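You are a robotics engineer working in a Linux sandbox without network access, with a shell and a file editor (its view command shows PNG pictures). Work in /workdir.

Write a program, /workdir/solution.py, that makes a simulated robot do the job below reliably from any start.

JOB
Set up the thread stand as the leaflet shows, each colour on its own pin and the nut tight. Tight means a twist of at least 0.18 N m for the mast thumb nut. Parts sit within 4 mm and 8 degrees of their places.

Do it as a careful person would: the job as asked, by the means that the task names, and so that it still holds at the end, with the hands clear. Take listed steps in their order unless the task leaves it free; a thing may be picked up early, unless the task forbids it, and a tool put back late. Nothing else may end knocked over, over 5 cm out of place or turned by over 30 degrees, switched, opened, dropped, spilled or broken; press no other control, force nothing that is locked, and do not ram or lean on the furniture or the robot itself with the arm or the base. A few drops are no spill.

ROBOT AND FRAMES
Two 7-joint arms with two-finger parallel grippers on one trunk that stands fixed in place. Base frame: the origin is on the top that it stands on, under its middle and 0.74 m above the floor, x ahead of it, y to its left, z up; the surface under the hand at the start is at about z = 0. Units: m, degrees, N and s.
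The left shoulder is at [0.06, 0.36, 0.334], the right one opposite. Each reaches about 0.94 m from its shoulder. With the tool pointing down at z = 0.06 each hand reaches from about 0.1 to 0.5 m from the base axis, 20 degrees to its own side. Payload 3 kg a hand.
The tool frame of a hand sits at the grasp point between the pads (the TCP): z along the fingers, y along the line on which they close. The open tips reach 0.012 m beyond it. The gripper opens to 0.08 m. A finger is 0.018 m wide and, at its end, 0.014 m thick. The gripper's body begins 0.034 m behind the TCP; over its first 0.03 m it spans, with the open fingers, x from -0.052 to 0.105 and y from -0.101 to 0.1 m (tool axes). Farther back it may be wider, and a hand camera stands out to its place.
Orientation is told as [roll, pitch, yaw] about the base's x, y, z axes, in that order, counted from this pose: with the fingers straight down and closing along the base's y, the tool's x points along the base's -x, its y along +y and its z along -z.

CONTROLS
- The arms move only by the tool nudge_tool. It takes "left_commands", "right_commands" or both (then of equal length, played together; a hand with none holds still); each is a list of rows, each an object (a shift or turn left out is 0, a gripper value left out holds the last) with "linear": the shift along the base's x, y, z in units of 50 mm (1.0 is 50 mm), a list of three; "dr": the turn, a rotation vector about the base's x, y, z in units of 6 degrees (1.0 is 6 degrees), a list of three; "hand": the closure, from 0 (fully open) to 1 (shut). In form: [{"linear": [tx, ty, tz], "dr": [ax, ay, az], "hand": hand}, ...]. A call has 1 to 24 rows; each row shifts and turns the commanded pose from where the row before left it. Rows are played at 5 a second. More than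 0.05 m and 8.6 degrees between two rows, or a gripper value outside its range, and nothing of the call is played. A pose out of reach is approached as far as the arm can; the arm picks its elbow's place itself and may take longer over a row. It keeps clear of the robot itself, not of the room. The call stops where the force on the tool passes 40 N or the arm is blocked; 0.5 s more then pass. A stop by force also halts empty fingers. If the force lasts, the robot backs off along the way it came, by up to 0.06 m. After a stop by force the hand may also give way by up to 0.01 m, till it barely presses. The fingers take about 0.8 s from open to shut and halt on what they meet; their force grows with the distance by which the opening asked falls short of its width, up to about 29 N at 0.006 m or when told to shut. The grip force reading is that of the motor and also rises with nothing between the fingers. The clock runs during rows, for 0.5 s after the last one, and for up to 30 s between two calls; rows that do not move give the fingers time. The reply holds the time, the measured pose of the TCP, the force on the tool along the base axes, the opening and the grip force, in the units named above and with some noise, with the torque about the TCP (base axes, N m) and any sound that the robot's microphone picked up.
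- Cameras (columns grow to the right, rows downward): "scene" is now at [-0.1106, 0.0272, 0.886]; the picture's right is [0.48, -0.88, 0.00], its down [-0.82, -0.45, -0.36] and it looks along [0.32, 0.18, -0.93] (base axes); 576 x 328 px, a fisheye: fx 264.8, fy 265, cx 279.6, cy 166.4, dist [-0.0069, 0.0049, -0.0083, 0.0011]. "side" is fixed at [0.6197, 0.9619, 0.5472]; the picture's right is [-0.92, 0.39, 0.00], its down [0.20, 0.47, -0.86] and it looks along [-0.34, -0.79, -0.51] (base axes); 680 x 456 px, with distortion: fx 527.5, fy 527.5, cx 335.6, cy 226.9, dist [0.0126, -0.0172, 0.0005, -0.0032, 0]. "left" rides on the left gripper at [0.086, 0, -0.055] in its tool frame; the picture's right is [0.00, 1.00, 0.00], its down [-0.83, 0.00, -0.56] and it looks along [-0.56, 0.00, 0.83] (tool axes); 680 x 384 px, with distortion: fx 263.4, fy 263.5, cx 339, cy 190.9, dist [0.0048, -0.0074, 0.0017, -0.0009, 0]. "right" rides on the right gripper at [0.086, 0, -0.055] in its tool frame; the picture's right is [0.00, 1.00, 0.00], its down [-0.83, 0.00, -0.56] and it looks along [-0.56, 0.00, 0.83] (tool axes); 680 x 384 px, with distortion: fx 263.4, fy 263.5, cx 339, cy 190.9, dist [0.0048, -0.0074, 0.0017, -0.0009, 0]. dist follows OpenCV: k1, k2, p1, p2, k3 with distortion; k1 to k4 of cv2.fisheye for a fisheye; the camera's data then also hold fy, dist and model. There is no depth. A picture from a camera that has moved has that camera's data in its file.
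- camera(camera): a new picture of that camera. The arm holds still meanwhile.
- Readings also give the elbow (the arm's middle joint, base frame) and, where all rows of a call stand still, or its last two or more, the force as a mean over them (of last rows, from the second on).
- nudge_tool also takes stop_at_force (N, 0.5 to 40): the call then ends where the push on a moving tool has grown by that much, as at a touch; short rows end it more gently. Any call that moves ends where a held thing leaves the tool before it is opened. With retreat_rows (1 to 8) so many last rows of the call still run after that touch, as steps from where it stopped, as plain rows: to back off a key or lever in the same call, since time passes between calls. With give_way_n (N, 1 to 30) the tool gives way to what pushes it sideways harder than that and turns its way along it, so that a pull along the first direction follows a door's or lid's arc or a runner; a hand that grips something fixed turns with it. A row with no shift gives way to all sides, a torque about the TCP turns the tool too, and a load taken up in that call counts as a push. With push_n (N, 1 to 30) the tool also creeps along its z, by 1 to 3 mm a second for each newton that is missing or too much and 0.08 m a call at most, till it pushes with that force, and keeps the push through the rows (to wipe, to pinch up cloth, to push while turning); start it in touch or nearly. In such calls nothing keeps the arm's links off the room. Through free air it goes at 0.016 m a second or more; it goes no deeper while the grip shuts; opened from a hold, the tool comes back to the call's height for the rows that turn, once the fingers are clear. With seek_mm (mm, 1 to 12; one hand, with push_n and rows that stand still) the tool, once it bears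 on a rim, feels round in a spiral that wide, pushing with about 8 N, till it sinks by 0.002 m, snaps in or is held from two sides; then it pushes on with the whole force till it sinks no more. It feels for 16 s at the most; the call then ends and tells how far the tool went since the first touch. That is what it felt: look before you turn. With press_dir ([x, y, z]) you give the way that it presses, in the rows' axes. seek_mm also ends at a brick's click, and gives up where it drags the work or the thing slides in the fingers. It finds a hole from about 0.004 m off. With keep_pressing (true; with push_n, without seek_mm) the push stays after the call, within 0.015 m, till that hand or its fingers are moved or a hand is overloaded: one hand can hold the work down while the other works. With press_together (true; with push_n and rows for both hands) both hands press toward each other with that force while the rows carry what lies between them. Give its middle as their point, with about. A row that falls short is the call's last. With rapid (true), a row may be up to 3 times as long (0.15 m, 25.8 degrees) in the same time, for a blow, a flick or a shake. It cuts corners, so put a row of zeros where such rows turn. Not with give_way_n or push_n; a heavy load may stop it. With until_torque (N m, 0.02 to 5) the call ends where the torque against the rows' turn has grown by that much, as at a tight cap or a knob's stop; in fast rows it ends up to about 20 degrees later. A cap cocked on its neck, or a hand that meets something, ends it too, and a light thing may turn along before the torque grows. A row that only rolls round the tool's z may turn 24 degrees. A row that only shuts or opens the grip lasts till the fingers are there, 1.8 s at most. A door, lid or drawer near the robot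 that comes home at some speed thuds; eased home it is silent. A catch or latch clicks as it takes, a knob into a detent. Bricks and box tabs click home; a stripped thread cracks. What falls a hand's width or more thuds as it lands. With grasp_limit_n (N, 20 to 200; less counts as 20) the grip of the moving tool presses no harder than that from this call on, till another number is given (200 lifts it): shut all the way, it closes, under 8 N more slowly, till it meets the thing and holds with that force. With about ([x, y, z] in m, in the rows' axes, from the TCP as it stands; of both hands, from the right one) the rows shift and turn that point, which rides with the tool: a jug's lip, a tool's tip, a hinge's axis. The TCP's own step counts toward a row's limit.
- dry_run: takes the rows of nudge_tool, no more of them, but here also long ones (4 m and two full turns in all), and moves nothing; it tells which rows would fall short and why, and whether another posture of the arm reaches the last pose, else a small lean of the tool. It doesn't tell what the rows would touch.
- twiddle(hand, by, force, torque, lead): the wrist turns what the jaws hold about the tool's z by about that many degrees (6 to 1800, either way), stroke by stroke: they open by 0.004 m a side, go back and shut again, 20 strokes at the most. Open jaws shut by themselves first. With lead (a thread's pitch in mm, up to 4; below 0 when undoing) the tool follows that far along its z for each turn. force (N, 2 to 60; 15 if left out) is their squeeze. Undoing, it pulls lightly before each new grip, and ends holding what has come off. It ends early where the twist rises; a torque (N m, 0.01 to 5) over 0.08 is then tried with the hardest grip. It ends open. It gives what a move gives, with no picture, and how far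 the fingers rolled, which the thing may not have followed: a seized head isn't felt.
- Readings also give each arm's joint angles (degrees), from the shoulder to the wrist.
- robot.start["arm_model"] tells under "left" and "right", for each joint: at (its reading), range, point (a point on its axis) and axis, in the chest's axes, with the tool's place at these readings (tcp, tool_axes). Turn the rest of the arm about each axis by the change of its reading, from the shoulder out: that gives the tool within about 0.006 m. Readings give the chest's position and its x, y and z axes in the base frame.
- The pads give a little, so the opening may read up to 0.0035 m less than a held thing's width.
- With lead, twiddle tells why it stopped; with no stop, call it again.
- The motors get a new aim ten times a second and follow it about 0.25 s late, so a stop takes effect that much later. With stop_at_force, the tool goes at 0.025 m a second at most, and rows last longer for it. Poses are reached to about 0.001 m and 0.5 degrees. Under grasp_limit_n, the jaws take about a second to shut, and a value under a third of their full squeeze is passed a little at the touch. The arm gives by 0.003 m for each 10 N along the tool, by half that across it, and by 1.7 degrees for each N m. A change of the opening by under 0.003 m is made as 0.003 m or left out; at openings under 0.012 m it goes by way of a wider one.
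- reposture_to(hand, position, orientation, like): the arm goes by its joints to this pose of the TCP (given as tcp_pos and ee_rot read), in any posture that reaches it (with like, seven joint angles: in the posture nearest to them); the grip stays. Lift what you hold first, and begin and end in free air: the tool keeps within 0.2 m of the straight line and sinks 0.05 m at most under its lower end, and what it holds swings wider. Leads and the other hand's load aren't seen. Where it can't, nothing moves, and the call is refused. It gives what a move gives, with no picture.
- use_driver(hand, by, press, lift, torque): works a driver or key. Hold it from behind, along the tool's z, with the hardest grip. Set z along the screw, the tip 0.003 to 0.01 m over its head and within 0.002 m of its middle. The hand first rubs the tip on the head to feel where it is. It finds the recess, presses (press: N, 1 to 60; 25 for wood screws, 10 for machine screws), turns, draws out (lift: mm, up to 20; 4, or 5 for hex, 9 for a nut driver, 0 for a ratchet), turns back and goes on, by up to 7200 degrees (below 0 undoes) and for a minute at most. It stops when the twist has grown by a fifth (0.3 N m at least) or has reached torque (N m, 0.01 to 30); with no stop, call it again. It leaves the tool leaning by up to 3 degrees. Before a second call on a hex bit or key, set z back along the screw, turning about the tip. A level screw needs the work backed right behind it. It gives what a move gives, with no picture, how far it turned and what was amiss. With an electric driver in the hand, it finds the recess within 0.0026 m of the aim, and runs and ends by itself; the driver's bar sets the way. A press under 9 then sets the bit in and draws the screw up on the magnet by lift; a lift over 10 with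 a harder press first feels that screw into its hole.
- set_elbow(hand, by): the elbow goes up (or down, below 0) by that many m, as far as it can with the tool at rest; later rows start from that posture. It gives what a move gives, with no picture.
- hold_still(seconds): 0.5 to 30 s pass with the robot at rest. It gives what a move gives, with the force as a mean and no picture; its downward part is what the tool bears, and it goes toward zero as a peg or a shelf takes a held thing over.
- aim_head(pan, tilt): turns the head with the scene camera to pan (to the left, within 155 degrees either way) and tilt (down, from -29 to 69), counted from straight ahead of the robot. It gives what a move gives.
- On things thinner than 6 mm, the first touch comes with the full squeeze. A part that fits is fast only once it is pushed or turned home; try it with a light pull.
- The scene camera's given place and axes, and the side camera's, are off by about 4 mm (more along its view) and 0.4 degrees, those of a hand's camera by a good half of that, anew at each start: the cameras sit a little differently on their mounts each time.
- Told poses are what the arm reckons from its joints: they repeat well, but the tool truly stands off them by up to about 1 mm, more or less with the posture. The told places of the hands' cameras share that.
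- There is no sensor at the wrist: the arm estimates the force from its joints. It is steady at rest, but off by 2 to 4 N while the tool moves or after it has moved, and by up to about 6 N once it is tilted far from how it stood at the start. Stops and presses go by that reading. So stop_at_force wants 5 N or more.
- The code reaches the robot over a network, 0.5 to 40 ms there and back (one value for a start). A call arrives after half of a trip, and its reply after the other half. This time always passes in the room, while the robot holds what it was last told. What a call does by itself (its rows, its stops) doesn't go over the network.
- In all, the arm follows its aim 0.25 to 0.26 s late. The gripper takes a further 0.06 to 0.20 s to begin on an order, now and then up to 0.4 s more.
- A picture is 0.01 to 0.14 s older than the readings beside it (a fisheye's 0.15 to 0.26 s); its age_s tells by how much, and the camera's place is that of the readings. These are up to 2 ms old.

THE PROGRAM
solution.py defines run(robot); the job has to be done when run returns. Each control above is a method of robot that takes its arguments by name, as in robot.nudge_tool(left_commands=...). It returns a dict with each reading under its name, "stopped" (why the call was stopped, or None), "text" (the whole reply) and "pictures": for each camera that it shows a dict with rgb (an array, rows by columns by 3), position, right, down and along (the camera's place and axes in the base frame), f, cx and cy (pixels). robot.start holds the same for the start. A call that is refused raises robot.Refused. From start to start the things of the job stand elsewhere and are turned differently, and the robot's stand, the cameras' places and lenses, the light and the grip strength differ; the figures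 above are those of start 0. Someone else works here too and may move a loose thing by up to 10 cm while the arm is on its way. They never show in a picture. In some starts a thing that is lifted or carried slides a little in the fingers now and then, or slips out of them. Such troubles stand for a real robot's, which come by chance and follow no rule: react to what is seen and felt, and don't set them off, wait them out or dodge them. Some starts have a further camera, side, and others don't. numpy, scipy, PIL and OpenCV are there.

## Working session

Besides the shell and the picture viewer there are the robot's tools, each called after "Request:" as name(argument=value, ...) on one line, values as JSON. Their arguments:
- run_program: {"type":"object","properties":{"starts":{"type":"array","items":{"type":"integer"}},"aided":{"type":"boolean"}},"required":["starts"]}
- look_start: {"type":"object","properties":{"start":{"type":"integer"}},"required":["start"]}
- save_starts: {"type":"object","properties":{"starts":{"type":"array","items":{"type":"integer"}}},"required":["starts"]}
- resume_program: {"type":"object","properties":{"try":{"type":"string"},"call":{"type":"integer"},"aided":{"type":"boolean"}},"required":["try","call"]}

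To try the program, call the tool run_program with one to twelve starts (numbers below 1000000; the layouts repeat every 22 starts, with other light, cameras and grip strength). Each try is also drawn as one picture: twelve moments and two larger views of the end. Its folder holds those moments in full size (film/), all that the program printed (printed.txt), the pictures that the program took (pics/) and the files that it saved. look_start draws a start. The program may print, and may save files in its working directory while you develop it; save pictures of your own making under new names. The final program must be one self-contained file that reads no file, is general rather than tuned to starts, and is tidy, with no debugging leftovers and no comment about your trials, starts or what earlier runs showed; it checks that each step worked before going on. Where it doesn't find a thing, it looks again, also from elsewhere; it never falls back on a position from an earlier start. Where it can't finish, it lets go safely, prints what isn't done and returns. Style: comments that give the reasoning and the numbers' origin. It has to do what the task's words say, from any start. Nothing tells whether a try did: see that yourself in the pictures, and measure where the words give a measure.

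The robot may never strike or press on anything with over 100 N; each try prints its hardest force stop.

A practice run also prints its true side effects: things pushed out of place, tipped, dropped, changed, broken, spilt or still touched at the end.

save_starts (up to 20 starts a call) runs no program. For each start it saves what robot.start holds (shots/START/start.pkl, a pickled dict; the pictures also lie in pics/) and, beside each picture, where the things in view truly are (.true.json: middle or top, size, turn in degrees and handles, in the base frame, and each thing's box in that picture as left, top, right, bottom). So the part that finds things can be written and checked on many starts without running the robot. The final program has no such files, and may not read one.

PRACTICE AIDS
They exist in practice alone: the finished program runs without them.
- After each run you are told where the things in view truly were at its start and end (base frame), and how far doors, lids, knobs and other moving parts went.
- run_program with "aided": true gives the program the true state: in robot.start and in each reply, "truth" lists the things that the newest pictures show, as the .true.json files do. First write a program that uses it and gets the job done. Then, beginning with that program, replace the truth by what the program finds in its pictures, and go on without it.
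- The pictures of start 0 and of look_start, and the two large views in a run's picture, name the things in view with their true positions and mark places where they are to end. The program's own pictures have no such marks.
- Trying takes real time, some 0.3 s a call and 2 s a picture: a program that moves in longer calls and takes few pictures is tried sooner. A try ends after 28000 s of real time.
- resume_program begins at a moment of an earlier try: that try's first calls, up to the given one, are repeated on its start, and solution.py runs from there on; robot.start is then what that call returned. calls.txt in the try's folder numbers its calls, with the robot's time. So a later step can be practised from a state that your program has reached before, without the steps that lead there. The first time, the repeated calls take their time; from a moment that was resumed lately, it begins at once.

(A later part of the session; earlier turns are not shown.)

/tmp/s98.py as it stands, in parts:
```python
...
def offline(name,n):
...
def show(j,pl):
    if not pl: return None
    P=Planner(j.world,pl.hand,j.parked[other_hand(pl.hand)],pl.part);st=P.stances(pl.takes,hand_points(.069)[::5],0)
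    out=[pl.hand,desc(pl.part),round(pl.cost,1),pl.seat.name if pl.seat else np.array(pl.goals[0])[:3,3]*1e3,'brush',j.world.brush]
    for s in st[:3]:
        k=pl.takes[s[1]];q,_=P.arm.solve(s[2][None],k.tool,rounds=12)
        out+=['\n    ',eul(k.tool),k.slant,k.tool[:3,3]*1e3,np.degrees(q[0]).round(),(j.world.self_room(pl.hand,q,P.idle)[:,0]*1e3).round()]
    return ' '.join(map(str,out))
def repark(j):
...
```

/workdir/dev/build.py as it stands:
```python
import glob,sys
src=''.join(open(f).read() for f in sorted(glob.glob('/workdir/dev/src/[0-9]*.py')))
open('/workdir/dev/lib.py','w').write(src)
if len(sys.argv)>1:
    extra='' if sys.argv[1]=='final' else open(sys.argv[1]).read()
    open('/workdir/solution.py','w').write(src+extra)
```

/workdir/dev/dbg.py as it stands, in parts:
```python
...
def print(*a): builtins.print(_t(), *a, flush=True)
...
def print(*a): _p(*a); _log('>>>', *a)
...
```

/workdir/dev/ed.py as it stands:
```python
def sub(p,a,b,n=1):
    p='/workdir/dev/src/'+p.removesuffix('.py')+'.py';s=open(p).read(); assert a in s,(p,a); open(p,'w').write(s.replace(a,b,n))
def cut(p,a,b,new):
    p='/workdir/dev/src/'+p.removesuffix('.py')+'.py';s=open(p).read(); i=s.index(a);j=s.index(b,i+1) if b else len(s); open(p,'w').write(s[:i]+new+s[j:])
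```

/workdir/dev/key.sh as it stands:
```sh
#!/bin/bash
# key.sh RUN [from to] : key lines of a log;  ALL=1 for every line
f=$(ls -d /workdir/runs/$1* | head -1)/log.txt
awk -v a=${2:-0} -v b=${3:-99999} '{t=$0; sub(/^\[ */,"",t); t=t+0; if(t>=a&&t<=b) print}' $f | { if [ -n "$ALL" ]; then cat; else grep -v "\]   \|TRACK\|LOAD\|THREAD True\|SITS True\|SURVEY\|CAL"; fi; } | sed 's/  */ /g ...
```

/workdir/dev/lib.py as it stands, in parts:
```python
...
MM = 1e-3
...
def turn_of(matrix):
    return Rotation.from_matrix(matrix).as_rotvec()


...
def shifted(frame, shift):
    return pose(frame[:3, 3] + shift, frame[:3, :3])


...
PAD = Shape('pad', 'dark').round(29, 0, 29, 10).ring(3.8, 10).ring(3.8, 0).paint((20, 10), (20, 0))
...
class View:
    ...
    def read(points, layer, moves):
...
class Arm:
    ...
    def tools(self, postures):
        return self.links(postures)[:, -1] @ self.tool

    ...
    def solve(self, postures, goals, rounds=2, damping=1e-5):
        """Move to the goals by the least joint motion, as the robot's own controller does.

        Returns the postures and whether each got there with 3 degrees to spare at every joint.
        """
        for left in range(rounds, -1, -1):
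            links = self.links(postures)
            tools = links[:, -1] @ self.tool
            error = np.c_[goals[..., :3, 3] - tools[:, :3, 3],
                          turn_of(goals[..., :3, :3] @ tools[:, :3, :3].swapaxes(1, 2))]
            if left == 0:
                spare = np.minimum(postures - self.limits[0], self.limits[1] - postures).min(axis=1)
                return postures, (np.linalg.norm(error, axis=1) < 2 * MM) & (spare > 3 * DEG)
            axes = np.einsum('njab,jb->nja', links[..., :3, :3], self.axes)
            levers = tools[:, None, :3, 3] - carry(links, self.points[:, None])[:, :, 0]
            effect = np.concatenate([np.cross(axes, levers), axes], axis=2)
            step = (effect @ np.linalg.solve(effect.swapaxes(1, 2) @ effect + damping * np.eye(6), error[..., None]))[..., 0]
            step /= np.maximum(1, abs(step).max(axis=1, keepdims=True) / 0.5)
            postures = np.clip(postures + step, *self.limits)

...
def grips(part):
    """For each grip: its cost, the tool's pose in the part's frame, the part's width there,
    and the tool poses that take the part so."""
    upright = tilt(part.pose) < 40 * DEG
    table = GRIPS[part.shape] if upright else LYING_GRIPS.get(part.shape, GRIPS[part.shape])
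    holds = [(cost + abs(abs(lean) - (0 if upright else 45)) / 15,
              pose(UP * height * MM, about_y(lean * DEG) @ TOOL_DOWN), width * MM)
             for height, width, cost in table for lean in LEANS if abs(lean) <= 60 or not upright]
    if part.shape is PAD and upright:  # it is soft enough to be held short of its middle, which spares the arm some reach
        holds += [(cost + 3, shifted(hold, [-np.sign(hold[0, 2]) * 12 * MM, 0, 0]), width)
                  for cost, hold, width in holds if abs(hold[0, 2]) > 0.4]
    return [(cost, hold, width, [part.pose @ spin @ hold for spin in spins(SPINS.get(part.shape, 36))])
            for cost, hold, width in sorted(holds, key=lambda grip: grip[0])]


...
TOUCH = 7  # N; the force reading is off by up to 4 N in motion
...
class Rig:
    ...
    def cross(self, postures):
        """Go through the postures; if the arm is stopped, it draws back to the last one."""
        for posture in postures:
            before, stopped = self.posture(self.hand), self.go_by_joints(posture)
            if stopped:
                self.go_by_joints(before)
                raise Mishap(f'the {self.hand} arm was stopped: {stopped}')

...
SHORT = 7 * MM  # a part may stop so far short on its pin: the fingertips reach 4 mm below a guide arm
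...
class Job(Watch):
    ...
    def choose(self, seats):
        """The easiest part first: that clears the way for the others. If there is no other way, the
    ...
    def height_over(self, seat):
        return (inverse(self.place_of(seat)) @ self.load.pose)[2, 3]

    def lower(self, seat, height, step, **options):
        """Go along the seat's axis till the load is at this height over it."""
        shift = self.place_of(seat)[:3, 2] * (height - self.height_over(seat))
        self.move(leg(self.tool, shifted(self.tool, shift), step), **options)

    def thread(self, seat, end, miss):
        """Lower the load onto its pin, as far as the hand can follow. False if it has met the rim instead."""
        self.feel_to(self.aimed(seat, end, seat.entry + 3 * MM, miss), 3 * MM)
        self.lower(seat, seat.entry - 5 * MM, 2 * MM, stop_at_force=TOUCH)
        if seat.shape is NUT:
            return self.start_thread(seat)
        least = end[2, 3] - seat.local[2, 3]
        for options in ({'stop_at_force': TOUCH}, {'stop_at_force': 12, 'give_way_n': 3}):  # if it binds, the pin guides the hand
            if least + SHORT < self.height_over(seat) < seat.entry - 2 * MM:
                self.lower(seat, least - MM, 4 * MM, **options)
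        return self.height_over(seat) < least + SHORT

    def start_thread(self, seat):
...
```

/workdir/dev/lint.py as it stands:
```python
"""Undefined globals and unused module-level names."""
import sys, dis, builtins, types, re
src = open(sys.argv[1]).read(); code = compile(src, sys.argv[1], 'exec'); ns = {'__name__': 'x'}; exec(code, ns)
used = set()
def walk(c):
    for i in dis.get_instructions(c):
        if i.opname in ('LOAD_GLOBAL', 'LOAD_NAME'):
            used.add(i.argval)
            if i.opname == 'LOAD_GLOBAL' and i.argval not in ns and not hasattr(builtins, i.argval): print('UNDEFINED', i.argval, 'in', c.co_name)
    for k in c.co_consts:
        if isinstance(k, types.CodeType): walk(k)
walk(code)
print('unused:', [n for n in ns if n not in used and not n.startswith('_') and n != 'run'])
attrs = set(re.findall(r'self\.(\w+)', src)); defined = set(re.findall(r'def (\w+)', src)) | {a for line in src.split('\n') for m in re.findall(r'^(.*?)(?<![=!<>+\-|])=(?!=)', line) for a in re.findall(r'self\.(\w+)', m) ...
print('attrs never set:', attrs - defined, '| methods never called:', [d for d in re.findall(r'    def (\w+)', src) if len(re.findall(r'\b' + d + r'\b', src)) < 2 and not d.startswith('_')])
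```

```bash
cd /workdir/dev; ALL=1 W=200 ./key.sh 035_start128 272 400 | grep -v "repos\|TRACK" | awk 'NR<32 || NR>72'; echo; ALL=1 W=200 ./key.sh 035_start120 | grep -B3 -A3 "passed 40\|40 N\|force on" | head -30
```

```text
[ 273.9 108 c145 p39] nudge l 6.2s [ 107.6 -203.8 35.3] [ 0.1 -10.3 -89.7] F[ 1.2 -0.7 2.8] gap 68.9 stop_at_force=7 
[ 273.9 108 c146 p40] look 40
[ 275.6 108 c147 p40] nudge l 1.7s [ 108.7 -203.6 16.3] [ 0. -10.3 -90.2] F[0.8 1.2 2.5] gap 68.9 stop_at_force=7 
[ 277.5 108 c148 p40] nudge l 1.9s [ 108.7 -203.6 16.4] [ 0. -10.3 -90.3] F[0.8 1.4 2.8] gap 46.4 
[ 284.2 108 c149 p40] nudge l 6.7s [ 107.4 -203.3 161.7] [ 0. -10.3 -90.3] F[0.8 0.9 0.7] gap 46.4 stop_at_force=20 
[ 284.2 108 c149 p40] TOOK pad [ 107.4 -203.4 145.8] tilt 0.0 yaw 0.0 s0.83 gap 46.4 lean 10
[ 289.9 108 c152 p40] nudge l 2.2s [374. 27.5 163.7] [ 0.1 -10.7 -52.9] F[-0.8 1. 0.4] gap 46.4 stop_at_force=7 
[ 289.9 108 c153 p41] look 41
[ 289.9 108 c153 p41] LOAD 41 0.88 hold [-1.2 0.7 16.2] [ 0. 0.3 -0.8] moved [-0.5 1.2 0.3] 
[ 292.9 108 c154 p41] nudge l 3.0s [349.5 10.4 164.3] [ 0.1 -10.7 -52.9] F[0.8 1.1 0.5] gap 46.4 stop_at_force=7 
[ 294.0 108 c155 p41] nudge l 1.1s [349.5 10.3 164.2] [ 0.6 -10.5 -53.5] F[1. 1.9 0.5] gap 46.4 stop_at_force=7 
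[ 296.8 108 c156 p41] nudge l 2.8s [350.3 11.4 118.7] [ 0.1 -10.6 -53.5] F[1. 0.4 2.8] gap 46.4 stop_at_force=7 
[ 296.8 108 c157 p42] look 42
[ 296.8 108 c157 p42] LOAD 42 0.88 hold [-1.2 0.4 16.2] [ 0.1 0.1 -0.2] moved [-0.2 1.1 0.3] 
[ 298.6 108 c158 p42] nudge l 1.8s [349.6 10. 109.1] [ 0.1 -10.6 -53. ] F[ 1.2 -0.1 2.4] gap 46.4 stop_at_force=7 
[ 300.5 108 c159 p42] nudge l 1.9s [350. 9.7 102.6] [ 0.2 -10.6 -53. ] F[0.7 2.7 4.9] gap 46.4 stop_at_force=7 
[ 301.6 108 c160 p42] nudge l 1.1s [349.6 10.1 98. ] [ 0.1 -10.6 -53. ] F[0.7 1.2 0.1] gap 46.4 stop_at_force=7 stopped in row 3 (left hand): the force on the tool changed by as much
[ 303.3 108 c161 p42] hold_ l 1.7s [349.7 10. 98. ] [ 0.2 -10.5 -53. ] F[1.9 3.8 0.6] gap 46.4 seconds=1.2 
[ 304.6 108 c162 p42] nudge l 1.3s [350. 9.4 89.1] [ 0.1 -10.6 -53. ] F[0.7 1.4 1.8] gap 46.4 stop_at_force=12 give_way_n=3 stopped in row 4 (left hand): the force on the tool changed by as much
[ 306.3 108 c163 p42] hold_ l 1.7s [350. 9.6 89.1] [ 0.1 -10.6 -53. ] F[0.4 1. 1.9] gap 46.4 seconds=1.2 
[ 306.3 108 c163 p42] THREAD False height 59.0 entry 76
[ 306.3 108 c163 p42] >>> The pad for green has met the rim of its seat.
[ 308.4 109 c164 p42] nudge l 2.1s [350. 9.8 118.8] [ 0.1 -10.6 -53. ] F[0.5 0.1 0.5] gap 46.4 stop_at_force=7 
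[ 309.5 109 c165 p42] nudge l 1.1s [350.1 10. 117.6] [ 0.1 -10.6 -53. ] F[0.1 0.3 2. ] gap 46.4 stop_at_force=7 
[ 309.5 109 c166 p43] look 43
[ 309.5 109 c166 p43] LOAD 43 0.86 hold [-1.3 0.6 16.2] [ 0.2 0.5 -0.3] moved [-0.3 1.2 0.3] 
[ 311.1 109 c167 p43] nudge l 1.6s [347.9 12.6 110.5] [ 0.3 -11.1 -53. ] F[1.1 0.2 2.9] gap 46.4 stop_at_force=7 
[ 312.5 109 c168 p43] nudge l 1.4s [347.8 12.7 106. ] [ 0.3 -11.1 -53. ] F[1.1 1.1 2.3] gap 46.4 stop_at_force=7 stopped in row 4 (left hand): the force on the tool changed by as much
[ 314.2 109 c169 p43] hold_ l 1.7s [347.8 12.7 106. ] [ 0.3 -11.1 -53. ] F[1. 1.1 2.3] gap 46.4 seconds=1.2 
[ 314.2 109 c169 p43] THREAD False height 75.3 entry 76
[ 314.2 109 c169 p43] >>> The pad for green has met the rim of its seat.
[ 350.1 109 c198 p48] nudge l 1.6s [349. 9.1 103.7] [ 0.5 -11.5 -53.2] F[1.4 1.2 3.3] gap 46.4 stop_at_force=7 stopped in row 5 (left hand): the force on the tool changed by as much
[ 351.8 109 c199 p48] hold_ l 1.7s [349. 9.1 103.7] [ 0.5 -11.5 -53.2] F[1.4 1.2 3.2] gap 46.4 seconds=1.2 
[ 354.1 109 c200 p48] nudge l 2.3s [349.5 9.4 78.3] [ 0.5 -11.5 -53.2] F[2.9 1.9 0.3] gap 46.4 stop_at_force=7 stopped in row 9 (left hand): the force on the tool changed by as much
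[ 355.9 109 c201 p48] hold_ l 1.8s [349.6 9.4 78.5] [ 0.5 -11.5 -53.2] F[2.4 1.3 0.1] gap 46.4 seconds=1.2 
[ 357.6 109 c202 p48] nudge l 1.7s [348.9 10.2 64.9] [ 0.6 -11.5 -52.6] F[ 4.2 -0.8 1.9] gap 46.4 stop_at_force=12 give_way_n=3 
[ 357.6 109 c202 p48] THREAD True height 34.9 entry 76
[ 358.9 109 c203 p48] nudge l 1.3s [348.9 10.2 64.9] [ 0.6 -11.5 -52.6] F[ 2. -1.4 2.7] gap 69.4 
[ 361.8 109 c204 p48] nudge l 2.9s [348.3 10.4 114.1] [ 0.6 -11.5 -52.6] F[ 0. -1.7 -0.3] gap 69.4 stop_at_force=12 
[ 361.8 109 c205 p49] look 49
[ 361.8 109 c205 p49] SITS True [49] pad [351. 9.8 14. ] tilt 0.2 yaw -2.6 s0.87 off [-0.2 0.2 -0.9] 
[ 361.8 116 c205 p49] PLAN left pad [ 185.5 -383.4 8.1] tilt 0.0 yaw -0.0 s0.86 -> pad for khaki cost 17.8
[ 370.4 116 c206 p49] nudge l 8.6s [348.4 10.4 174.5] [ 0.6 -11.5 -52.6] F[ 0.3 0.1 -0.6] gap 69.4 
[ 376.4 116 c211 p50] look 50
[ 382.7 116 c212 p50] nudge l 6.3s [ 206.2 -379.1 43.2] [ 0.1 -26.1 -169.8] F[1.9 0.6 3.4] gap 69.4 stop_at_force=7 
[ 382.7 116 c213 p51] look 51
[ 384.6 116 c214 p51] nudge l 1.9s [ 198. -381.7 24.5] [ 0.1 -26.1 -169.8] F[ 1.6 -0.2 3.6] gap 69.4 stop_at_force=7 
[ 385.7 116 c215 p51] nudge l 1.1s [ 197. -381.5 24.4] [ 0.2 -26.1 -169.9] F[ 1.7 -1.5 2.5] gap 20.0 stopped in row 3 (left hand): the held thing left the tool; the comman
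[ 387.4 116 c216 p51] nudge l 1.7s [ 197.3 -381.5 24.5] [ 0.2 -26.1 -169.8] F[ 1.7 -1.6 2.6] gap 68.9 
[ 387.4 116 c216 p51] >>> Once more: the jaws did not get hold of a pad.
[ 387.4 123 c216 p51] PLAN left pad [ 185.7 -383.7 8.3] tilt 0.1 yaw 0.1 s0.86 -> pad for khaki cost 15.2
[ 396.9 123 c218 p51] nudge l 1.3s [ 271.4 -368.6 164. ] [ -0.4 -31.9 -169.6] F[ 2.2 -0.9 2.2] gap 68.9 
[ 396.9 123 c219 p52] look 52
[ 396.9 124 c219 p52] MOVED pad [ 156.5 -392.1 6. ] tilt 12.2 yaw -0.0 s0.86 by 31
[ 396.9 124 c219 p52] >>> Once more: things have changed round a pad.
[ 396.9 179 c219 p52] PLAN right pad [ 156.5 -392.1 6. ] tilt 12.2 yaw -0.0 s0.86 -> pad for khaki cost 19.0

[ 392.8 118 c213 p52] TRACK [51, 52] base [265.7 -55.9 -0.9] tilt 0.3 yaw -90.2 s0.90 | 
[ 394.4 118 c214 p52] nudge r 1.6s [325.1 3. 134.5] [ -0.7 11.3 108.8] F[0.9 1.9 0.4] gap 34.6 stop_at_force=7 
[ 396.3 118 c215 p52] nudge r 1.9s [325.1 3.3 125.8] [ -0.7 11.3 108.8] F[0. 0. 0.8] gap 34.6 stop_at_force=7 
[ 400.5 118 c216 p52] nudge r 4.2s [324.9 3. 66.7] [ -0.7 11.3 108.8] F[ 0.3 -0.7 3. ] gap 34.6 stop_at_force=7 stopped in row 18 (right hand): the force on the tool changed by as mu
[ 402.2 118 c217 p52] hold_ r 1.7s [324.9 3. 66.8] [ -0.7 11.3 108.8] F[ 0.5 -0.5 3.1] gap 34.6 seconds=1.2 
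[ 402.2 118 c217 p52] THREAD True height 2.0 entry 66
[ 403.5 118 c218 p52] nudge r 1.3s [325. 3. 65.5] [ -0.7 11.3 108.8] F[0.3 0.5 1.7] gap 47.5 
--
[ 436.4 120 c237 p57] TRACK [56, 57] base [266.1 -55.9 -1.2] tilt 0.2 yaw -90.3 s0.90 | 
[ 438.2 120 c238 p57] nudge r 1.8s [209.6 3.7 129. ] [ 0.2 1.4 119.3] F[-0.4 0.7 0.9] gap 35.2 stop_at_force=7 
[ 440.1 120 c239 p57] nudge r 1.9s [209.4 3.4 121.1] [ 0.2 1.4 119.3] F[0.1 1. 1.5] gap 35.2 stop_at_force=7 
[ 444.0 120 c240 p57] nudge r 3.9s [209.6 3.3 61.3] [ 0.1 1.4 119.3] F[-0.8 -0.8 0.5] gap 35.2 stop_at_force=7 stopped in row 18 (right hand): the force on the tool passed its limit
[ 445.7 120 c241 p57] hold_ r 1.7s [209.6 3.3 61.4] [ 0.2 1.4 119.3] F[-1. -0.6 0.4] gap 35.2 seconds=1.2 
[ 445.7 120 c241 p57] THREAD True height 1.6 entry 66
[ 447.0 120 c242 p57] nudge r 1.3s [209.6 3.3 61.3] [ 0.2 1.4 119.3] F[-0.9 -0.4 0.4] gap 47.1 
--
[ 700.2 172 c369 p84] TRACK [83, 84] base [267.4 -55.2 1. ] tilt 0.2 yaw -90.5 s0.90 | 
[ 701.8 172 c370 p84] nudge l 1.6s [ 325.1 -114.9 209.1] [ -0.1 0.6 -90.5] F[ 0.9 -0.6 -1.2] gap 26.0 stop_at_force=7 
[ 703.5 172 c371 p84] nudge l 1.7s [ 325.1 -115. 201.6] [ -0.1 0.7 -90.5] F[ 1.5 -0.1 -1. ] gap 26.0 stop_at_force=7 
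[ 707.4 172 c372 p84] nudge l 3.9s [ 325.2 -115.4 141.9] [ -0.1 0.7 -90.5] F[ 1.6 -0.4 -0.8] gap 26.0 stop_at_force=7 stopped in row 17 (left hand): the force on the tool changed by as muc
[ 709.1 172 c373 p84] hold_ l 1.7s [ 325.2 -115.5 142.2] [ -0.1 0.6 -90.5] F[ 1.4 -0.4 -0.8] gap 26.0 seconds=1.2 
[ 709.1 172 c373 p84] THREAD True height 1.8 entry 66
[ 710.4 172 c374 p84] nudge l 1.3s [ 325.2 -115.5 142.2] [ -0.1 0.6 -90.5] F[ 1.4 -0.4 0.5] gap 40.1 
--
[1085.2 216 c573 p117] repos r 2.0s [440.4 -25.1 164.6] [ -0.1 -32. 130.3] F[ 0.7 -1.1 -0.7] gap 24.5 dq [-18. 9. 23. -2. 5. -5. -56.] err 0.4 rooms [275. 339. 389. 52.] 
[1085.2 216 c574 p118] look 118
[1091.5 216 c575 p118] nudge r 6.3s [438.7 -24.7 32.3] [ 0. -32. 130.2] F[-0.3 2.1 1.1] gap 24.3 stop_at_force=7 
[1094.3 216 c576 p118] nudge r 2.8s [440. -24.9 17. ] [ -0.2 -31.4 130.3] F[-0.1 1.6 1. ] gap 24.3 stop_at_force=7 stopped in row 11 (right hand): the force on the tool changed by as mu
[1096.0 216 c577 p118] hold_ r 1.7s [439.9 -24.8 17. ] [ -0.2 -31.4 130.3] F[-0.1 1.6 0.7] gap 24.3 seconds=1.2 
[1097.3 216 c578 p118] nudge r 1.3s [439.9 -24.8 16.9] [ -0.2 -31.4 130.3] F[-0.1 1.6 0.7] gap 36.5 
```

```bash
cd /workdir/dev; export OMP_NUM_THREADS=1; python3 - <<'EOF'
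from ed import *
sub('7_grips','''    if part.shape is PAD and upright:  # it is soft enough to be held short of its middle, which spares the arm some reach
        holds += [(cost + 3, shifted(hold, [-np.sign(hold[0, 2]) * 12 * MM, 0, 0]), width)
                  for cost, hold, width in holds if abs(hold[0, 2]) > 0.4]
''','''    if part.shape is PAD and upright:  # only the fingertips meet it, and those of a leaning hand are ahead of the TCP
        holds = [(cost, shifted(hold, [-hold[0, 2] * 8 * MM, 0, 0]), width) for cost, hold, width in holds]
''')
sub('9b_job','''        for options in ({'stop_at_force': TOUCH}, {'stop_at_force': 12, 'give_way_n': 3}):  # if it binds, the pin guides the hand
            if least + SHORT < self.height_over(seat) < seat.entry - 2 * MM:
                self.lower(seat, least - MM, 4 * MM, **options)
        return self.height_over(seat) < least + SHORT
''','''        for options in [{'stop_at_force': TOUCH}] + [{'stop_at_force': 12, 'give_way_n': 3}] * 3:  # if it binds, the pin guides the hand
            before = self.height_over(seat)
            if least + SHORT < before < seat.entry - 2 * MM:
                self.lower(seat, least - MM, 4 * MM, **options)
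            if 'give_way_n' in options and self.height_over(seat) > before - 2 * MM:
                break
        return self.height_over(seat) < max(least, seat.drop) + SHORT
''')
sub('5_arm','''            error = np.c_[goals[..., :3, 3] - tools[:, :3, 3],
                          turn_of(goals[..., :3, :3] @ tools[:, :3, :3].swapaxes(1, 2))]
''','''            sine = np.cross(tools[:, :3, :3], goals[..., :3, :3], axis=-2).sum(axis=2) / 2
            cosine = ((tools[:, :3, :3] * goals[..., :3, :3]).sum(axis=(1, 2)) - 1) / 2
            size = np.linalg.norm(sine, axis=1) + 1e-12
            error = np.c_[goals[..., :3, 3] - tools[:, :3, 3], sine * (np.arctan2(size, cosine) / size)[:, None]]
''')
EOF
python3 build.py; python3 lint.py lib.py; cat > /tmp/a.py <<'EOF'
exec(open('/tmp/s98.py').read())
r,j=offline('032_start106',43);w=j.world;repark(j)
for _ in range(5):
    t=time.time();pl=j.choose([s for s in j.steps[0] if not s.part]);print(show(j,pl),time.time()-t)
    if pl.seat: break
    pl.part.pose=np.array(pl.goals[0])
EOF
PYTHONPATH=$PYTHONPATH:. python3 /tmp/a.py
```

```text
unused: ['heading']
attrs never set: set() | methods never called: []
park left [440. 560. 280.] [-29. -29.  55. 144.  28.  57.   6.]
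park right [ 460. -640.  280.] [  3.  -8. -38. 134.  -6.  52. -30.]
left pad [ 184.  -384.     8.1] tilt 0.0 yaw 0.1 14.9 pad for khaki brush 0.0 
     [   0.  -32. -170.] [0.2 0.  1. ] [ 188.1 -383.3   25.3] [-49.  75. -43.  62.  12.  58.  97.] [348.  10. 158.   3.] 
     [   0.  -32. -170.] [0.6 0.1 1. ] [ 188.1 -383.3   25.3] [-54.  72. -34.  62.   1.  57. 102.] [343.   3. 158.   3.] 
     [   0.  -32. -170.] [0.6 0.1 1. ] [ 188.1 -383.3   25.3] [-49.  75. -43.  62.  12.  58.  97.] [348.  10. 158.   3.] 4.142491817474365
```

```bash
cd /workdir/dev; export OMP_NUM_THREADS=1; python3 - <<'EOF'
from ed import *
cut('7_grips','    if part.shape is PAD and upright:','    return [(cost, hold, width, [part.pose','''    if part.shape is PAD and upright:  # a grip 4 mm short of the middle spares some reach; much more would squeeze the pad out
        holds += [(cost + 3, shifted(hold, [-np.sign(hold[0, 2]) * 4 * MM, 0, 0]), width)
                  for cost, hold, width in holds if 0.4 < abs(hold[0, 2]) < 0.8]
''')
EOF
python3 build.py; python3 lint.py lib.py; PYTHONPATH=$PYTHONPATH:. python3 /tmp/a.py; python3 build.py dbg.py
```

```text
unused: ['heading']
attrs never set: set() | methods never called: []
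park left [440. 560. 280.] [-29. -29.  55. 144.  28.  57.   6.]
park right [ 460. -640.  280.] [  3.  -8. -38. 134.  -6.  52. -30.]
left pad [ 184.  -384.     8.1] tilt 0.0 yaw 0.1 18.0 pad for khaki brush 0.0 
     [   0.  -32. -170.] [0.2 0.  1. ] [ 187.9 -383.3   25.3] [-49.  75. -43.  62.  12.  58.  97.] [348.  10. 158.   3.] 
     [   0.  -32. -170.] [0.6 0.1 1. ] [ 187.9 -383.3   25.3] [-54.  72. -34.  62.   1.  57. 102.] [343.   3. 158.   3.] 
     [   0.  -32. -170.] [0.6 0.1 1. ] [ 187.9 -383.3   25.3] [-49.  75. -43.  62.  12.  58.  97.] [348.  10. 158.   3.] 6.027140140533447
```

Request:
run_program(starts=[150,132])

```text
start 150: the program ran to its end; ended at 1318 s after 658 calls; force stops 0; side effects: none; picture: runs/036_start150/film.png
truly, at the start (base frame, m): thread stand base middle [0.29, -0.046, 0.045], turned -92.0 degrees; cone pad middle [0.108, -0.205, 0.005], turned 56.0 degrees; cone holder middle [0.358, -0.2, 0.033], turned 5.0 degrees; overlock cone middle [0.391, 0.139, 0.067], turned 166.0 degrees; cone pad middle [0.209, -0.217, 0.013], turned -70.0 degrees; cone holder middle [0.377, -0.294, 0.033], turned -30.0 degrees; overlock cone middle [0.108, 0.222, 0.059], turned 152.0 degrees; cone pad middle [0.185, -0.384, 0.013], turned -144.0 degrees; cone holder middle [0.332, -0.398, 0.033], turned 33.0 degrees; overlock cone middle [0.087, 0.118, 0.059], turned -94.0 degrees; cone pad middle [0.29, -0.212, 0.013], turned -90.0 degrees; cone holder middle [0.44, -0.4, 0.033], turned 126.0 degrees; overlock cone middle [0.322, 0.245, 0.067], turned 173.0 degrees; square mast middle [0.433, -0.345, 0.118], turned -90.0 degrees; thread guide arm middle [0.27, 0.31, 0.018], turned 0.0 degrees; thread guide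 arm middle [0.27, 0.36, 0.018], turned 0.0 degrees
truly, at the end (base frame, m): thread stand base middle [0.29, -0.046, 0.045], turned -93.0 degrees; cone pad middle [0.35, 0.01, 0.019], turned 106.0 degrees; cone holder middle [0.234, 0.015, 0.049], turned 52.0 degrees; overlock cone middle [0.35, 0.01, 0.083], turned 123.0 degrees; cone pad middle [0.229, -0.101, 0.019], turned -53.0 degrees; cone holder middle [0.229, -0.101, 0.049], turned -42.0 degrees; overlock cone middle [0.345, -0.106, 0.083], turned -161.0 degrees; cone pad middle [0.344, -0.106, 0.019], turned -169.0 degrees; cone holder middle [0.35, 0.009, 0.049], turned 180.0 degrees; overlock cone middle [0.234, 0.015, 0.083], turned -27.0 degrees; cone pad middle [0.234, 0.015, 0.019], turned -90.0 degrees; cone holder middle [0.345, -0.106, 0.049], turned -157.0 degrees; overlock cone middle [0.229, -0.101, 0.083], turned 120.0 degrees; square mast middle [0.29, -0.046, 0.124], turned -47.0 degrees; thread guide arm middle [0.289, -0.046, 0.193], turned -48.0 degrees; thread guide arm middle [0.29, -0.046, 0.217], turned -133.0 degrees
[ 121.0   54 c92 p28] survey 18 parts
[1071.2  175 c569 p110] Once more: reposture_to was refused: it found no way there; nothing moved.
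[1077.2  177 c573 p110] Once more: reposture_to was refused: it found no way there; nothing moved.
[1318.4  179 c622 p116] The thread stand is set up, and its nut is tight.
[1318.4  179 c622 p116] END

start 132: the program ran to its end; ended at 1201 s after 612 calls; force stops 0; side effects: none; picture: runs/036_start132/film.png
truly, at the start (base frame, m): thread stand base middle [0.348, 0.154, 0.045], turned -88.0 degrees; cone pad middle [0.229, -0.007, 0.013], turned 28.0 degrees; cone holder middle [0.42, -0.01, 0.033], turned -90.0 degrees; overlock cone middle [0.345, 0.332, 0.067], turned -94.0 degrees; cone pad middle [0.253, -0.1, 0.013], turned -90.0 degrees; cone holder middle [0.415, -0.09, 0.033], turned -90.0 degrees; overlock cone middle [0.296, 0.424, 0.067], turned 9.0 degrees; cone pad middle [0.138, -0.19, 0.005], turned -128.0 degrees; cone holder middle [0.466, -0.197, 0.033], turned -143.0 degrees; overlock cone middle [0.252, 0.338, 0.067], turned -94.0 degrees; cone pad middle [0.34, -0.012, 0.013], turned -90.0 degrees; cone holder middle [0.485, -0.06, 0.033], turned -90.0 degrees; overlock cone middle [0.402, 0.424, 0.067], turned -72.0 degrees; square mast middle [0.483, -0.145, 0.118], turned -90.0 degrees; thread guide arm middle [0.321, 0.522, 0.018], turned -4.0 degrees; thread guide arm middle [0.324, 0.572, 0.018], turned -4.0 degrees
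truly, at the end (base frame, m): thread stand base middle [0.348, 0.154, 0.045], turned -89.0 degrees; cone pad middle [0.292, 0.094, 0.019], turned 32.0 degrees; cone holder middle [0.289, 0.21, 0.049], turned -69.0 degrees; overlock cone middle [0.404, 0.214, 0.083], turned -102.0 degrees; cone pad middle [0.404, 0.214, 0.019], turned -89.0 degrees; cone holder middle [0.292, 0.095, 0.049], turned -68.0 degrees; overlock cone middle [0.408, 0.098, 0.083], turned -50.0 degrees; cone pad middle [0.408, 0.097, 0.019], turned -66.0 degrees; cone holder middle [0.408, 0.097, 0.049], turned -111.0 degrees; overlock cone middle [0.289, 0.211, 0.083], turned 119.0 degrees; cone pad middle [0.288, 0.21, 0.019], turned -67.0 degrees; cone holder middle [0.405, 0.213, 0.049], turned -68.0 degrees; overlock cone middle [0.291, 0.095, 0.083], turned 139.0 degrees; square mast middle [0.348, 0.154, 0.124], turned -44.0 degrees; thread guide arm middle [0.348, 0.154, 0.217], turned 45.0 degrees; thread guide arm middle [0.348, 0.154, 0.193], turned -44.0 degrees
[ 121.1   38 c99 p28] survey 18 parts
[1201.4  127 c578 p113] The thread stand is set up, and its nut is tight.
[1201.4  127 c578 p113] END
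```

```bash
cd /workdir/dev; cat src/9a_watch.py; ALL=1 W=330 ./key.sh 036_start132 1030 1300 | grep -v "repos\|TRACK\|look" | tail -14
```

```text
# ------------------------------------------------------------- keeping watch

# In the order in which they are searched for: what is tall hides what is low.
COUNTS = {BASE: 1, MAST: 1, CONE: 4, HOLDER: 4, ARM: 2, PAD: 4, NUT: 1, SPACER: 1}
GONE = 0.3  # a part that the picture supports less than this is not where it was
STRIPS = {'right': (-0.42, -0.22, -0.02), 'left': (0.08, 0.3, 0.52)}  # y of the overview's pictures
# The threads, on a cone's shoulder: brightness against the table, and blue against green.
THREADS = {'black cone': (0.19, 1.05), 'green cone': (0.29, 0.61), 'khaki cone': (0.66, 0.71), 'white cone': (0.9, 1.0)}
SHOULDER = Shape.circle(18.5, 101.6, count=24)[0]
# How far a part may be from where it is thought to be: in the jaws (tool's axes), the mast in its
# socket, and a part on its pin.
IN_HAND = [1.5 * MM, MM, 1.5 * MM, 0.5 * DEG, 2 * DEG, DEG]
IN_SOCKET = [1.5 * MM, 1.5 * MM, 0.7 * MM, 0.5 * DEG, 0.5 * DEG, 2 * DEG]
ON_PIN = [1.5 * MM, 1.5 * MM, 4 * MM, DEG, DEG, 4 * DEG]
# Where fits begin (mm): for a load, along the tool's x and z; for the mast's top, along its x and y.
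SLIDES = [(0, 0), (0, 4), (4, 0), (-4, 0), (0, -4), (0, 8), (0, 14), (0, 20), (0, 27), (0, 34)]
SWAYS = [(0, 0), (2.5, 0), (-2.5, 0), (0, 2.5), (0, -2.5)]


def around(point, reach):
    return point[0] - reach, point[0] + reach, point[1] - reach, point[1] + reach


def thread_misfit(cone, name):
    level, blue = np.median(cone.tints, axis=0) if cone.tints else THREADS[name]
    return (np.log(level / THREADS[name][0]) / 0.3) ** 2 + ((blue - THREADS[name][1]) / 0.08) ** 2


class Watch(Rig):
    """Finds the parts, and keeps track of them."""

    def __init__(self, robot):
        super().__init__(robot)
        self.steps = leaflet()
        self.seats = [seat for step in self.steps for seat in step]
        self.overviews = 0
        self.astray = False  # the stand has been missed at its place

    def known(self, shape):
        return [part for part in self.world.parts if part.shape is shape]

    def loose(self, shape):
        return [part for part in self.known(shape) if all(seat.part is not part for seat in self.seats)]

    def carrier(self, seat):
        return self.known(seat.carrier)[0]

    def place_of(self, seat):
        return self.carrier(seat).pose @ seat.local

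    def in_view(self, part):
        """What may hide a part; a load is among each picture's own screens."""
        return [other for other in self.world.parts + self.world.screens if other is not part and other is not self.load]

    def relocate(self, part, frame):
        """All that is on the stand moves with the base, and what is on the mast with that."""
        change = frame @ inverse(part.pose)
        for seat in self.seats:
            if seat.part and part.shape in (BASE, seat.carrier):
                seat.part.pose = change @ seat.part.pose
        part.pose = frame

    def views_from(self, stations):
        """A picture from each list of alternative tool poses, as far as the arm gets there."""
        views = []
        for tools in stations:
            try:
                self.go_to_any(tools)
                views.append(self.look())
            except Mishap as mishap:
                print(f'A picture is left out: {mishap}')
        return views

    def overview(self, hand, pitch):
        """Pictures of this hand's half of the table, from other places each time."""
        dx, dy = -0.05 * np.sin(2.4 * self.overviews), 0.06 * np.sin(1.3 * self.overviews)
        x = 0.5 - 0.18 * pitch / 20 + dx
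        self.use(hand)
        self.set_gap(0.08)
        strips = sorted(STRIPS[hand], key=lambda y: abs(y - self.tool[1, 3]))
        return self.views_from([[viewpoint((x + ahead, share * y + dy, 0), 0.41 - pitch * MM + higher, pitch=pitch)
                                 for share in (1, 0.85) for ahead in (0, 0.05) for higher in (0, 0.03)]
                                for y in strips])

    def overviews_by_both(self):
        """Steeply down, which shows the flat parts best; aslant, for the tall ones; and back toward the robot."""
        pitches = (20, 0, 40)
        rows = [{pitch: self.overview(hand, pitch) for pitch in sorted(pitches)} for hand in (self.hand, other_hand(self.hand))]
        self.overviews += 1
        return [view for pitch in pitches for row in rows for view in row[pitch]]

    def views_round(self, point, away):
        """Two pictures of a spot, with the hand turned far apart; or, near the robot, from over either side."""
        return self.views_from([[viewpoint(point, away + more, side * yaw) for more in (0, 0.05, 0.1) for yaw in (60, 80, 40, 20)]
                                + [viewpoint(point + [0.03, side * aside, 0], 0.35, pitch=34) for aside in (0.12, 0.06)]
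                                for side in (1, -1)])

    def find(self, shape, views, area=TABLE):
        """Add those parts of a shape that are missing, as far as the pictures show them."""
        count, others, found = COUNTS[shape] - len(self.known(shape)), self.in_view(None), []
        if shape in (CONE, ARM):  # these are laid out on the left: those pictures first, to save time
            views = sorted(views, key=lambda view: view.camera is not self.cameras['left'])
        # A leaning part is sought only near where one was lost. In a single picture, too much passes for one.
        for tilts in filter(None, [(0,), FALLEN.get(shape), area != TABLE and LEANING.get(shape)][:len(views)]):
            doubt = shape is NUT and tilts is FALLEN[NUT]  # from afar, a nut on its side passes for a standing one
            if count and (doubt or sum(part.score > SURE for part in found) < count):
                found = distinct(found + search(shape, count, views, others, self.world, area, tilts))[:count]
        if found and shape in self.world.lost:
            found[0].tints = self.world.lost.pop(shape).tints
        for part in found:  # seen from afar, a part may seem to be sunk into the table
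            sunk = min(0, room_left(carry(part.pose[None], part.shape.bulk), self.world.floors)[0])
            part.pose = shifted(part.pose, -UP * sunk)
        self.world.parts += found
        for view in views if shape is CONE else []:
            self.note_threads(view)

    def note_threads(self, view):
        for cone in self.loose(CONE):
            spots = carry(cone.pose, SHOULDER)
            spots = spots[view.sees(spots, solids_of(self.world.parts))]
            if len(spots) > 8 and tilt(cone.pose) < 20 * DEG:
                rgb = np.median(view.colours(spots), axis=0) + 1
                cone.tints.append((rgb.mean() / view.light, rgb[2] / rgb[1]))

    def calibrate(self, away, views):
        """Fit each camera's offset on its mount, together with the base, which it sees from two more
        sides for this. Those pictures are added to the views."""
        base = self.known(BASE)[0]
        for hand in (self.hand, other_hand(self.hand)):
            self.use(hand)
            for view in self.views_round(base.middle, away):
                self.watch(view)
                views.append(view)
            own = [view for view in views if view.camera is self.cameras[hand]]
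            fit(base, own, self.in_view(base), LEVEL, (8, 6, 4, 3, 2, 2),
                prior=at_height(levelled(base.pose), 0), camera=self.cameras[hand])

    def find_mast(self, views):
        """Its rest stands at the back, well to the right of the base. Straight edges of other things
        may pass for it, so it has to be borne out from two more sides."""
        area, refuted = (0.3, TABLE[1], TABLE[2], self.known(BASE)[0].pose[1, 3] - 0.12), []
        for _ in range(3):
            for mast in search(MAST, 1, views, self.world.parts + refuted, self.world, area):
                self.use('right')
                near, rest = self.views_round(mast.middle, 0.28), Part(RACK, mast.pose)
                if near and settle(mast, near, self.world.parts + [rest], self.world)[0] > FOUND:
                    self.world.parts.append(mast)
                    self.world.furnish(mast)
                    return
                refuted.append(mast)

    def survey(self):
        """Find the base and calibrate on it; find the mast, which tells where the furniture is;
        calibrate from nearer by; and find the rest."""
        for self.hand in HANDS:  # a hand may start close to the wall or low over the mast
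            self.feel_to(pose([min(self.tool[0, 3], 0.5), self.tool[1, 3], 0.29], self.tool[:3, :3]))
        self.use(other_hand(self.hand))
        while not self.known(MAST):
            if self.overviews == 3:
                raise Unfinished('the base or the mast was not found')
            views = self.overviews_by_both()
            of_base = views.copy()
            self.find(BASE, views)
            if self.known(BASE):
                self.calibrate(0.38, of_base)  # from there, the hand is over all that might be in the way
                self.find_mast(sorted(views, key=lambda view: view.tool[2, 2]))  # the slanting views first
        self.calibrate(0.25, of_base)
        for _ in range(2):
            for shape in COUNTS:
                self.find(shape, views)
            if len(self.world.parts) == sum(COUNTS.values()) or self.overviews > 1:
                break
            views = self.overviews_by_both()

    def hunt(self, shape, wanted):
        """Look for a part where it was lost; and all over the table, if fewer are at hand than are wanted."""
        if shape in self.world.lost:
            spot = self.world.lost[shape].middle * [1, 1, 0]
            spot[0] = np.clip(spot[0], 0.2, 0.5)
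            self.use('left' if spot[1] > 0 else 'right')
            self.set_gap(0.08)
            above = [viewpoint(spot + [ahead, 0, 0], away, pitch=34) for away in (0.33, 0.38) for ahead in (0, 0.05)]
            self.find(shape, self.views_from([above]) + self.views_round(spot, 0.3), around(spot, 0.2))
        for _ in range(2):
            if len(self.loose(shape)) < wanted:
                self.find(shape, self.overviews_by_both())
        if len(self.loose(shape)) < wanted:
            raise Unfinished(f'a {shape.name} was not found')

    def hunt_stand(self):
        """Look all over the table for the base, which takes along all that is on it."""
        base, self.astray = self.known(BASE)[0], False
        others = [part for shape in COUNTS for part in self.loose(shape) if part is not base]
        for again in search(BASE, 1, self.overviews_by_both(), others, self.world):
            self.relocate(base, again.pose)

    def watch(self, view):
        """Follow those loose things in the picture that someone has moved."""
        for part in [part for shape in COUNTS for part in self.loose(shape) if part is not self.load]:
            if distance(part.pose, view.pose) > 0.42:
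                continue
            others = self.in_view(part)
            score, shown = best_fit(Part(part.shape, part.pose), [view], others, [(part.pose, LEVEL, 0)], (5, 3, 2), 1.3)
            if shown > 0.5 and score < GONE + 0.1:
                for again in search(part.shape, 1, [view], others, self.world, around(part.middle, 0.13)):
                    if again.score > score + 0.25:
                        self.relocate(part, again.pose)
        self.note_threads(view)

    def sighting(self, part, views, starts, spread, needed=True):
        """Where close pictures show a part of the stand; None if they show too little of it."""
        probe, trials = Part(part.shape, None), [(start, spread, 0) for start in starts]
        score, shown = best_fit(probe, views, self.in_view(part), trials, (8, 5, 3, 2, 2), 1.5, enough=0.75)
        if needed and score < GONE and shown > 0.3 * len(views):
            self.astray = True
            raise Mishap(f'the {part.shape.name} is not where it was')
        return probe.pose if score > GONE and shown > 0.25 else None

    def track(self, seat, views):
        """Fit the base to close pictures; and for a seat on the mast, which has play in its socket,
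        also the mast. Once a guide arm hides it, that arm's middle tells where its top is."""
        base = self.known(BASE)[0]
        frame = self.sighting(base, views, [levelled(base.pose)], LEVEL, needed=seat.carrier is BASE)
        if frame is not None:
            self.relocate(base, frame)
        if seat.carrier is MAST:
            socket, *arms = [other for other in self.seats[:self.seats.index(seat)] if other.shape in (MAST, ARM)]
            upright = self.place_of(socket)
            mark, start = (arms[-1].part, upright @ arms[-1].local) if arms else (socket.part, upright)
            sways = [pose(np.array([x, y, 0]) * MM, about_z(yaw * DEG)) for yaw in (0, 2.5, -2.5) for x, y in SWAYS]
            frame = self.sighting(mark, views, [start @ sway for sway in sways], IN_SOCKET)
            if frame is not None:
                self.relocate(socket.part, shifted(upright, (frame - start)[:3, 3]) if arms else frame)

    def look_at_load(self):
        """A picture, from which the load's place in the jaws is measured: it may have slid."""
        view, tool = self.look(), self.tool
        # The foam pads squash; the fingers' own pads give 1.4 mm on them.
        part = Part(PAD.squeezed(self.gap + 1.4 * MM, self.grasp[:3, 1]) if self.load.shape is PAD else self.load.shape, None)
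        slides = [pose(np.array([x, 0, z]) * MM, about_y(angle * DEG))
                  for angle in (0, 8, -8, 16, -16) for x, z in SLIDES]
        holds = [self.grasp, self.hold] + [self.grasp @ inverse(slide) for slide in slides[1:]]
        trials = [(tool @ inverse(hold), (tool[:3, :3], IN_HAND), 0.05 * (index == 0)) for index, hold in enumerate(holds)]
        self.load.score, _ = best_fit(part, [view], [], trials, (8, 5, 3, 2, 2), slack=1.5, enough=SURE)
        if part.score < GONE:
            raise Mishap(f'the {part.shape.name} is not seen in the jaws')
        self.load.pose, self.hold = part.pose, inverse(part.pose) @ tool
        view.screens = np.r_[view.screens, part.solids()]
        return view

    def sits(self, seat, views):
        """Fit the seat's part, at any height on its pin. True if it is home."""
        part, place = seat.part, self.place_of(seat)
        trials = [(shifted(place, UP * height), ON_PIN, 0.1 * (height == 0))
                  for height in np.arange(0, seat.entry, 5 * MM)]
        score, _ = best_fit(part, views, self.in_view(part), trials, (6, 4, 3, 2), 1.5, enough=SURE)
        if score < GONE or distance(part.pose, place) > 4 * MM:
            return False
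        part.pose = place
        return True
[1090.7 127 c569 p112] twidd l 64.3s [345.5 153.5 236.7] [ 0.9 -1. 86.2] F[ 1.2 -0.5 -2.3] gap 38.5 hand=left by=1800 lead=1.0 torque=0.3 
[1155.2 127 c570 p112] twidd l 64.5s [346.7 152.9 234.4] [ 1. -1.2 86.1] F[ 2. 0.3 -5. ] gap 38.5 hand=left by=1800 lead=1.0 torque=0.3 
[1192.0 127 c571 p112] twidd l 36.8s [347.5 153.3 233.3] [ -1.1 0.3 -129.2] F[ 0.9 0.8 -2.1] gap 38.5 hand=left by=1800 lead=1.0 torque=0.3 the twist at the wrist rose to the torque asked for
[1193.3 127 c572 p112] nudge l 1.3s [347.5 153.3 233.2] [ -1.1 0.3 -129.2] F[ 0.9 0.6 -1.8] gap 50.5 
[1195.3 127 c573 p112] nudge l 2.0s [347.3 153.2 261.5] [ -1.1 0.3 -129.2] F[ 1.6 -0.3 -3.4] gap 50.5 stop_at_force=12 
[1195.3 127 c574 p113] SITS True [113] nut [347.2 154.1 220.9] tilt 0.0 yaw 46.5 s0.78 off [ 0.7 -0.2 0.3] 
[1196.6 127 c575 p113] nudge l 1.3s [346.9 153.5 276.8] [ -1.1 0.2 -129.2] F[ 0.7 -0.1 -4.6] gap 50.5 
[1201.4 127 c578 p113] >>> The thread stand is set up, and its nut is tight.
[1201.4 127 c578 p113] >>> END
```

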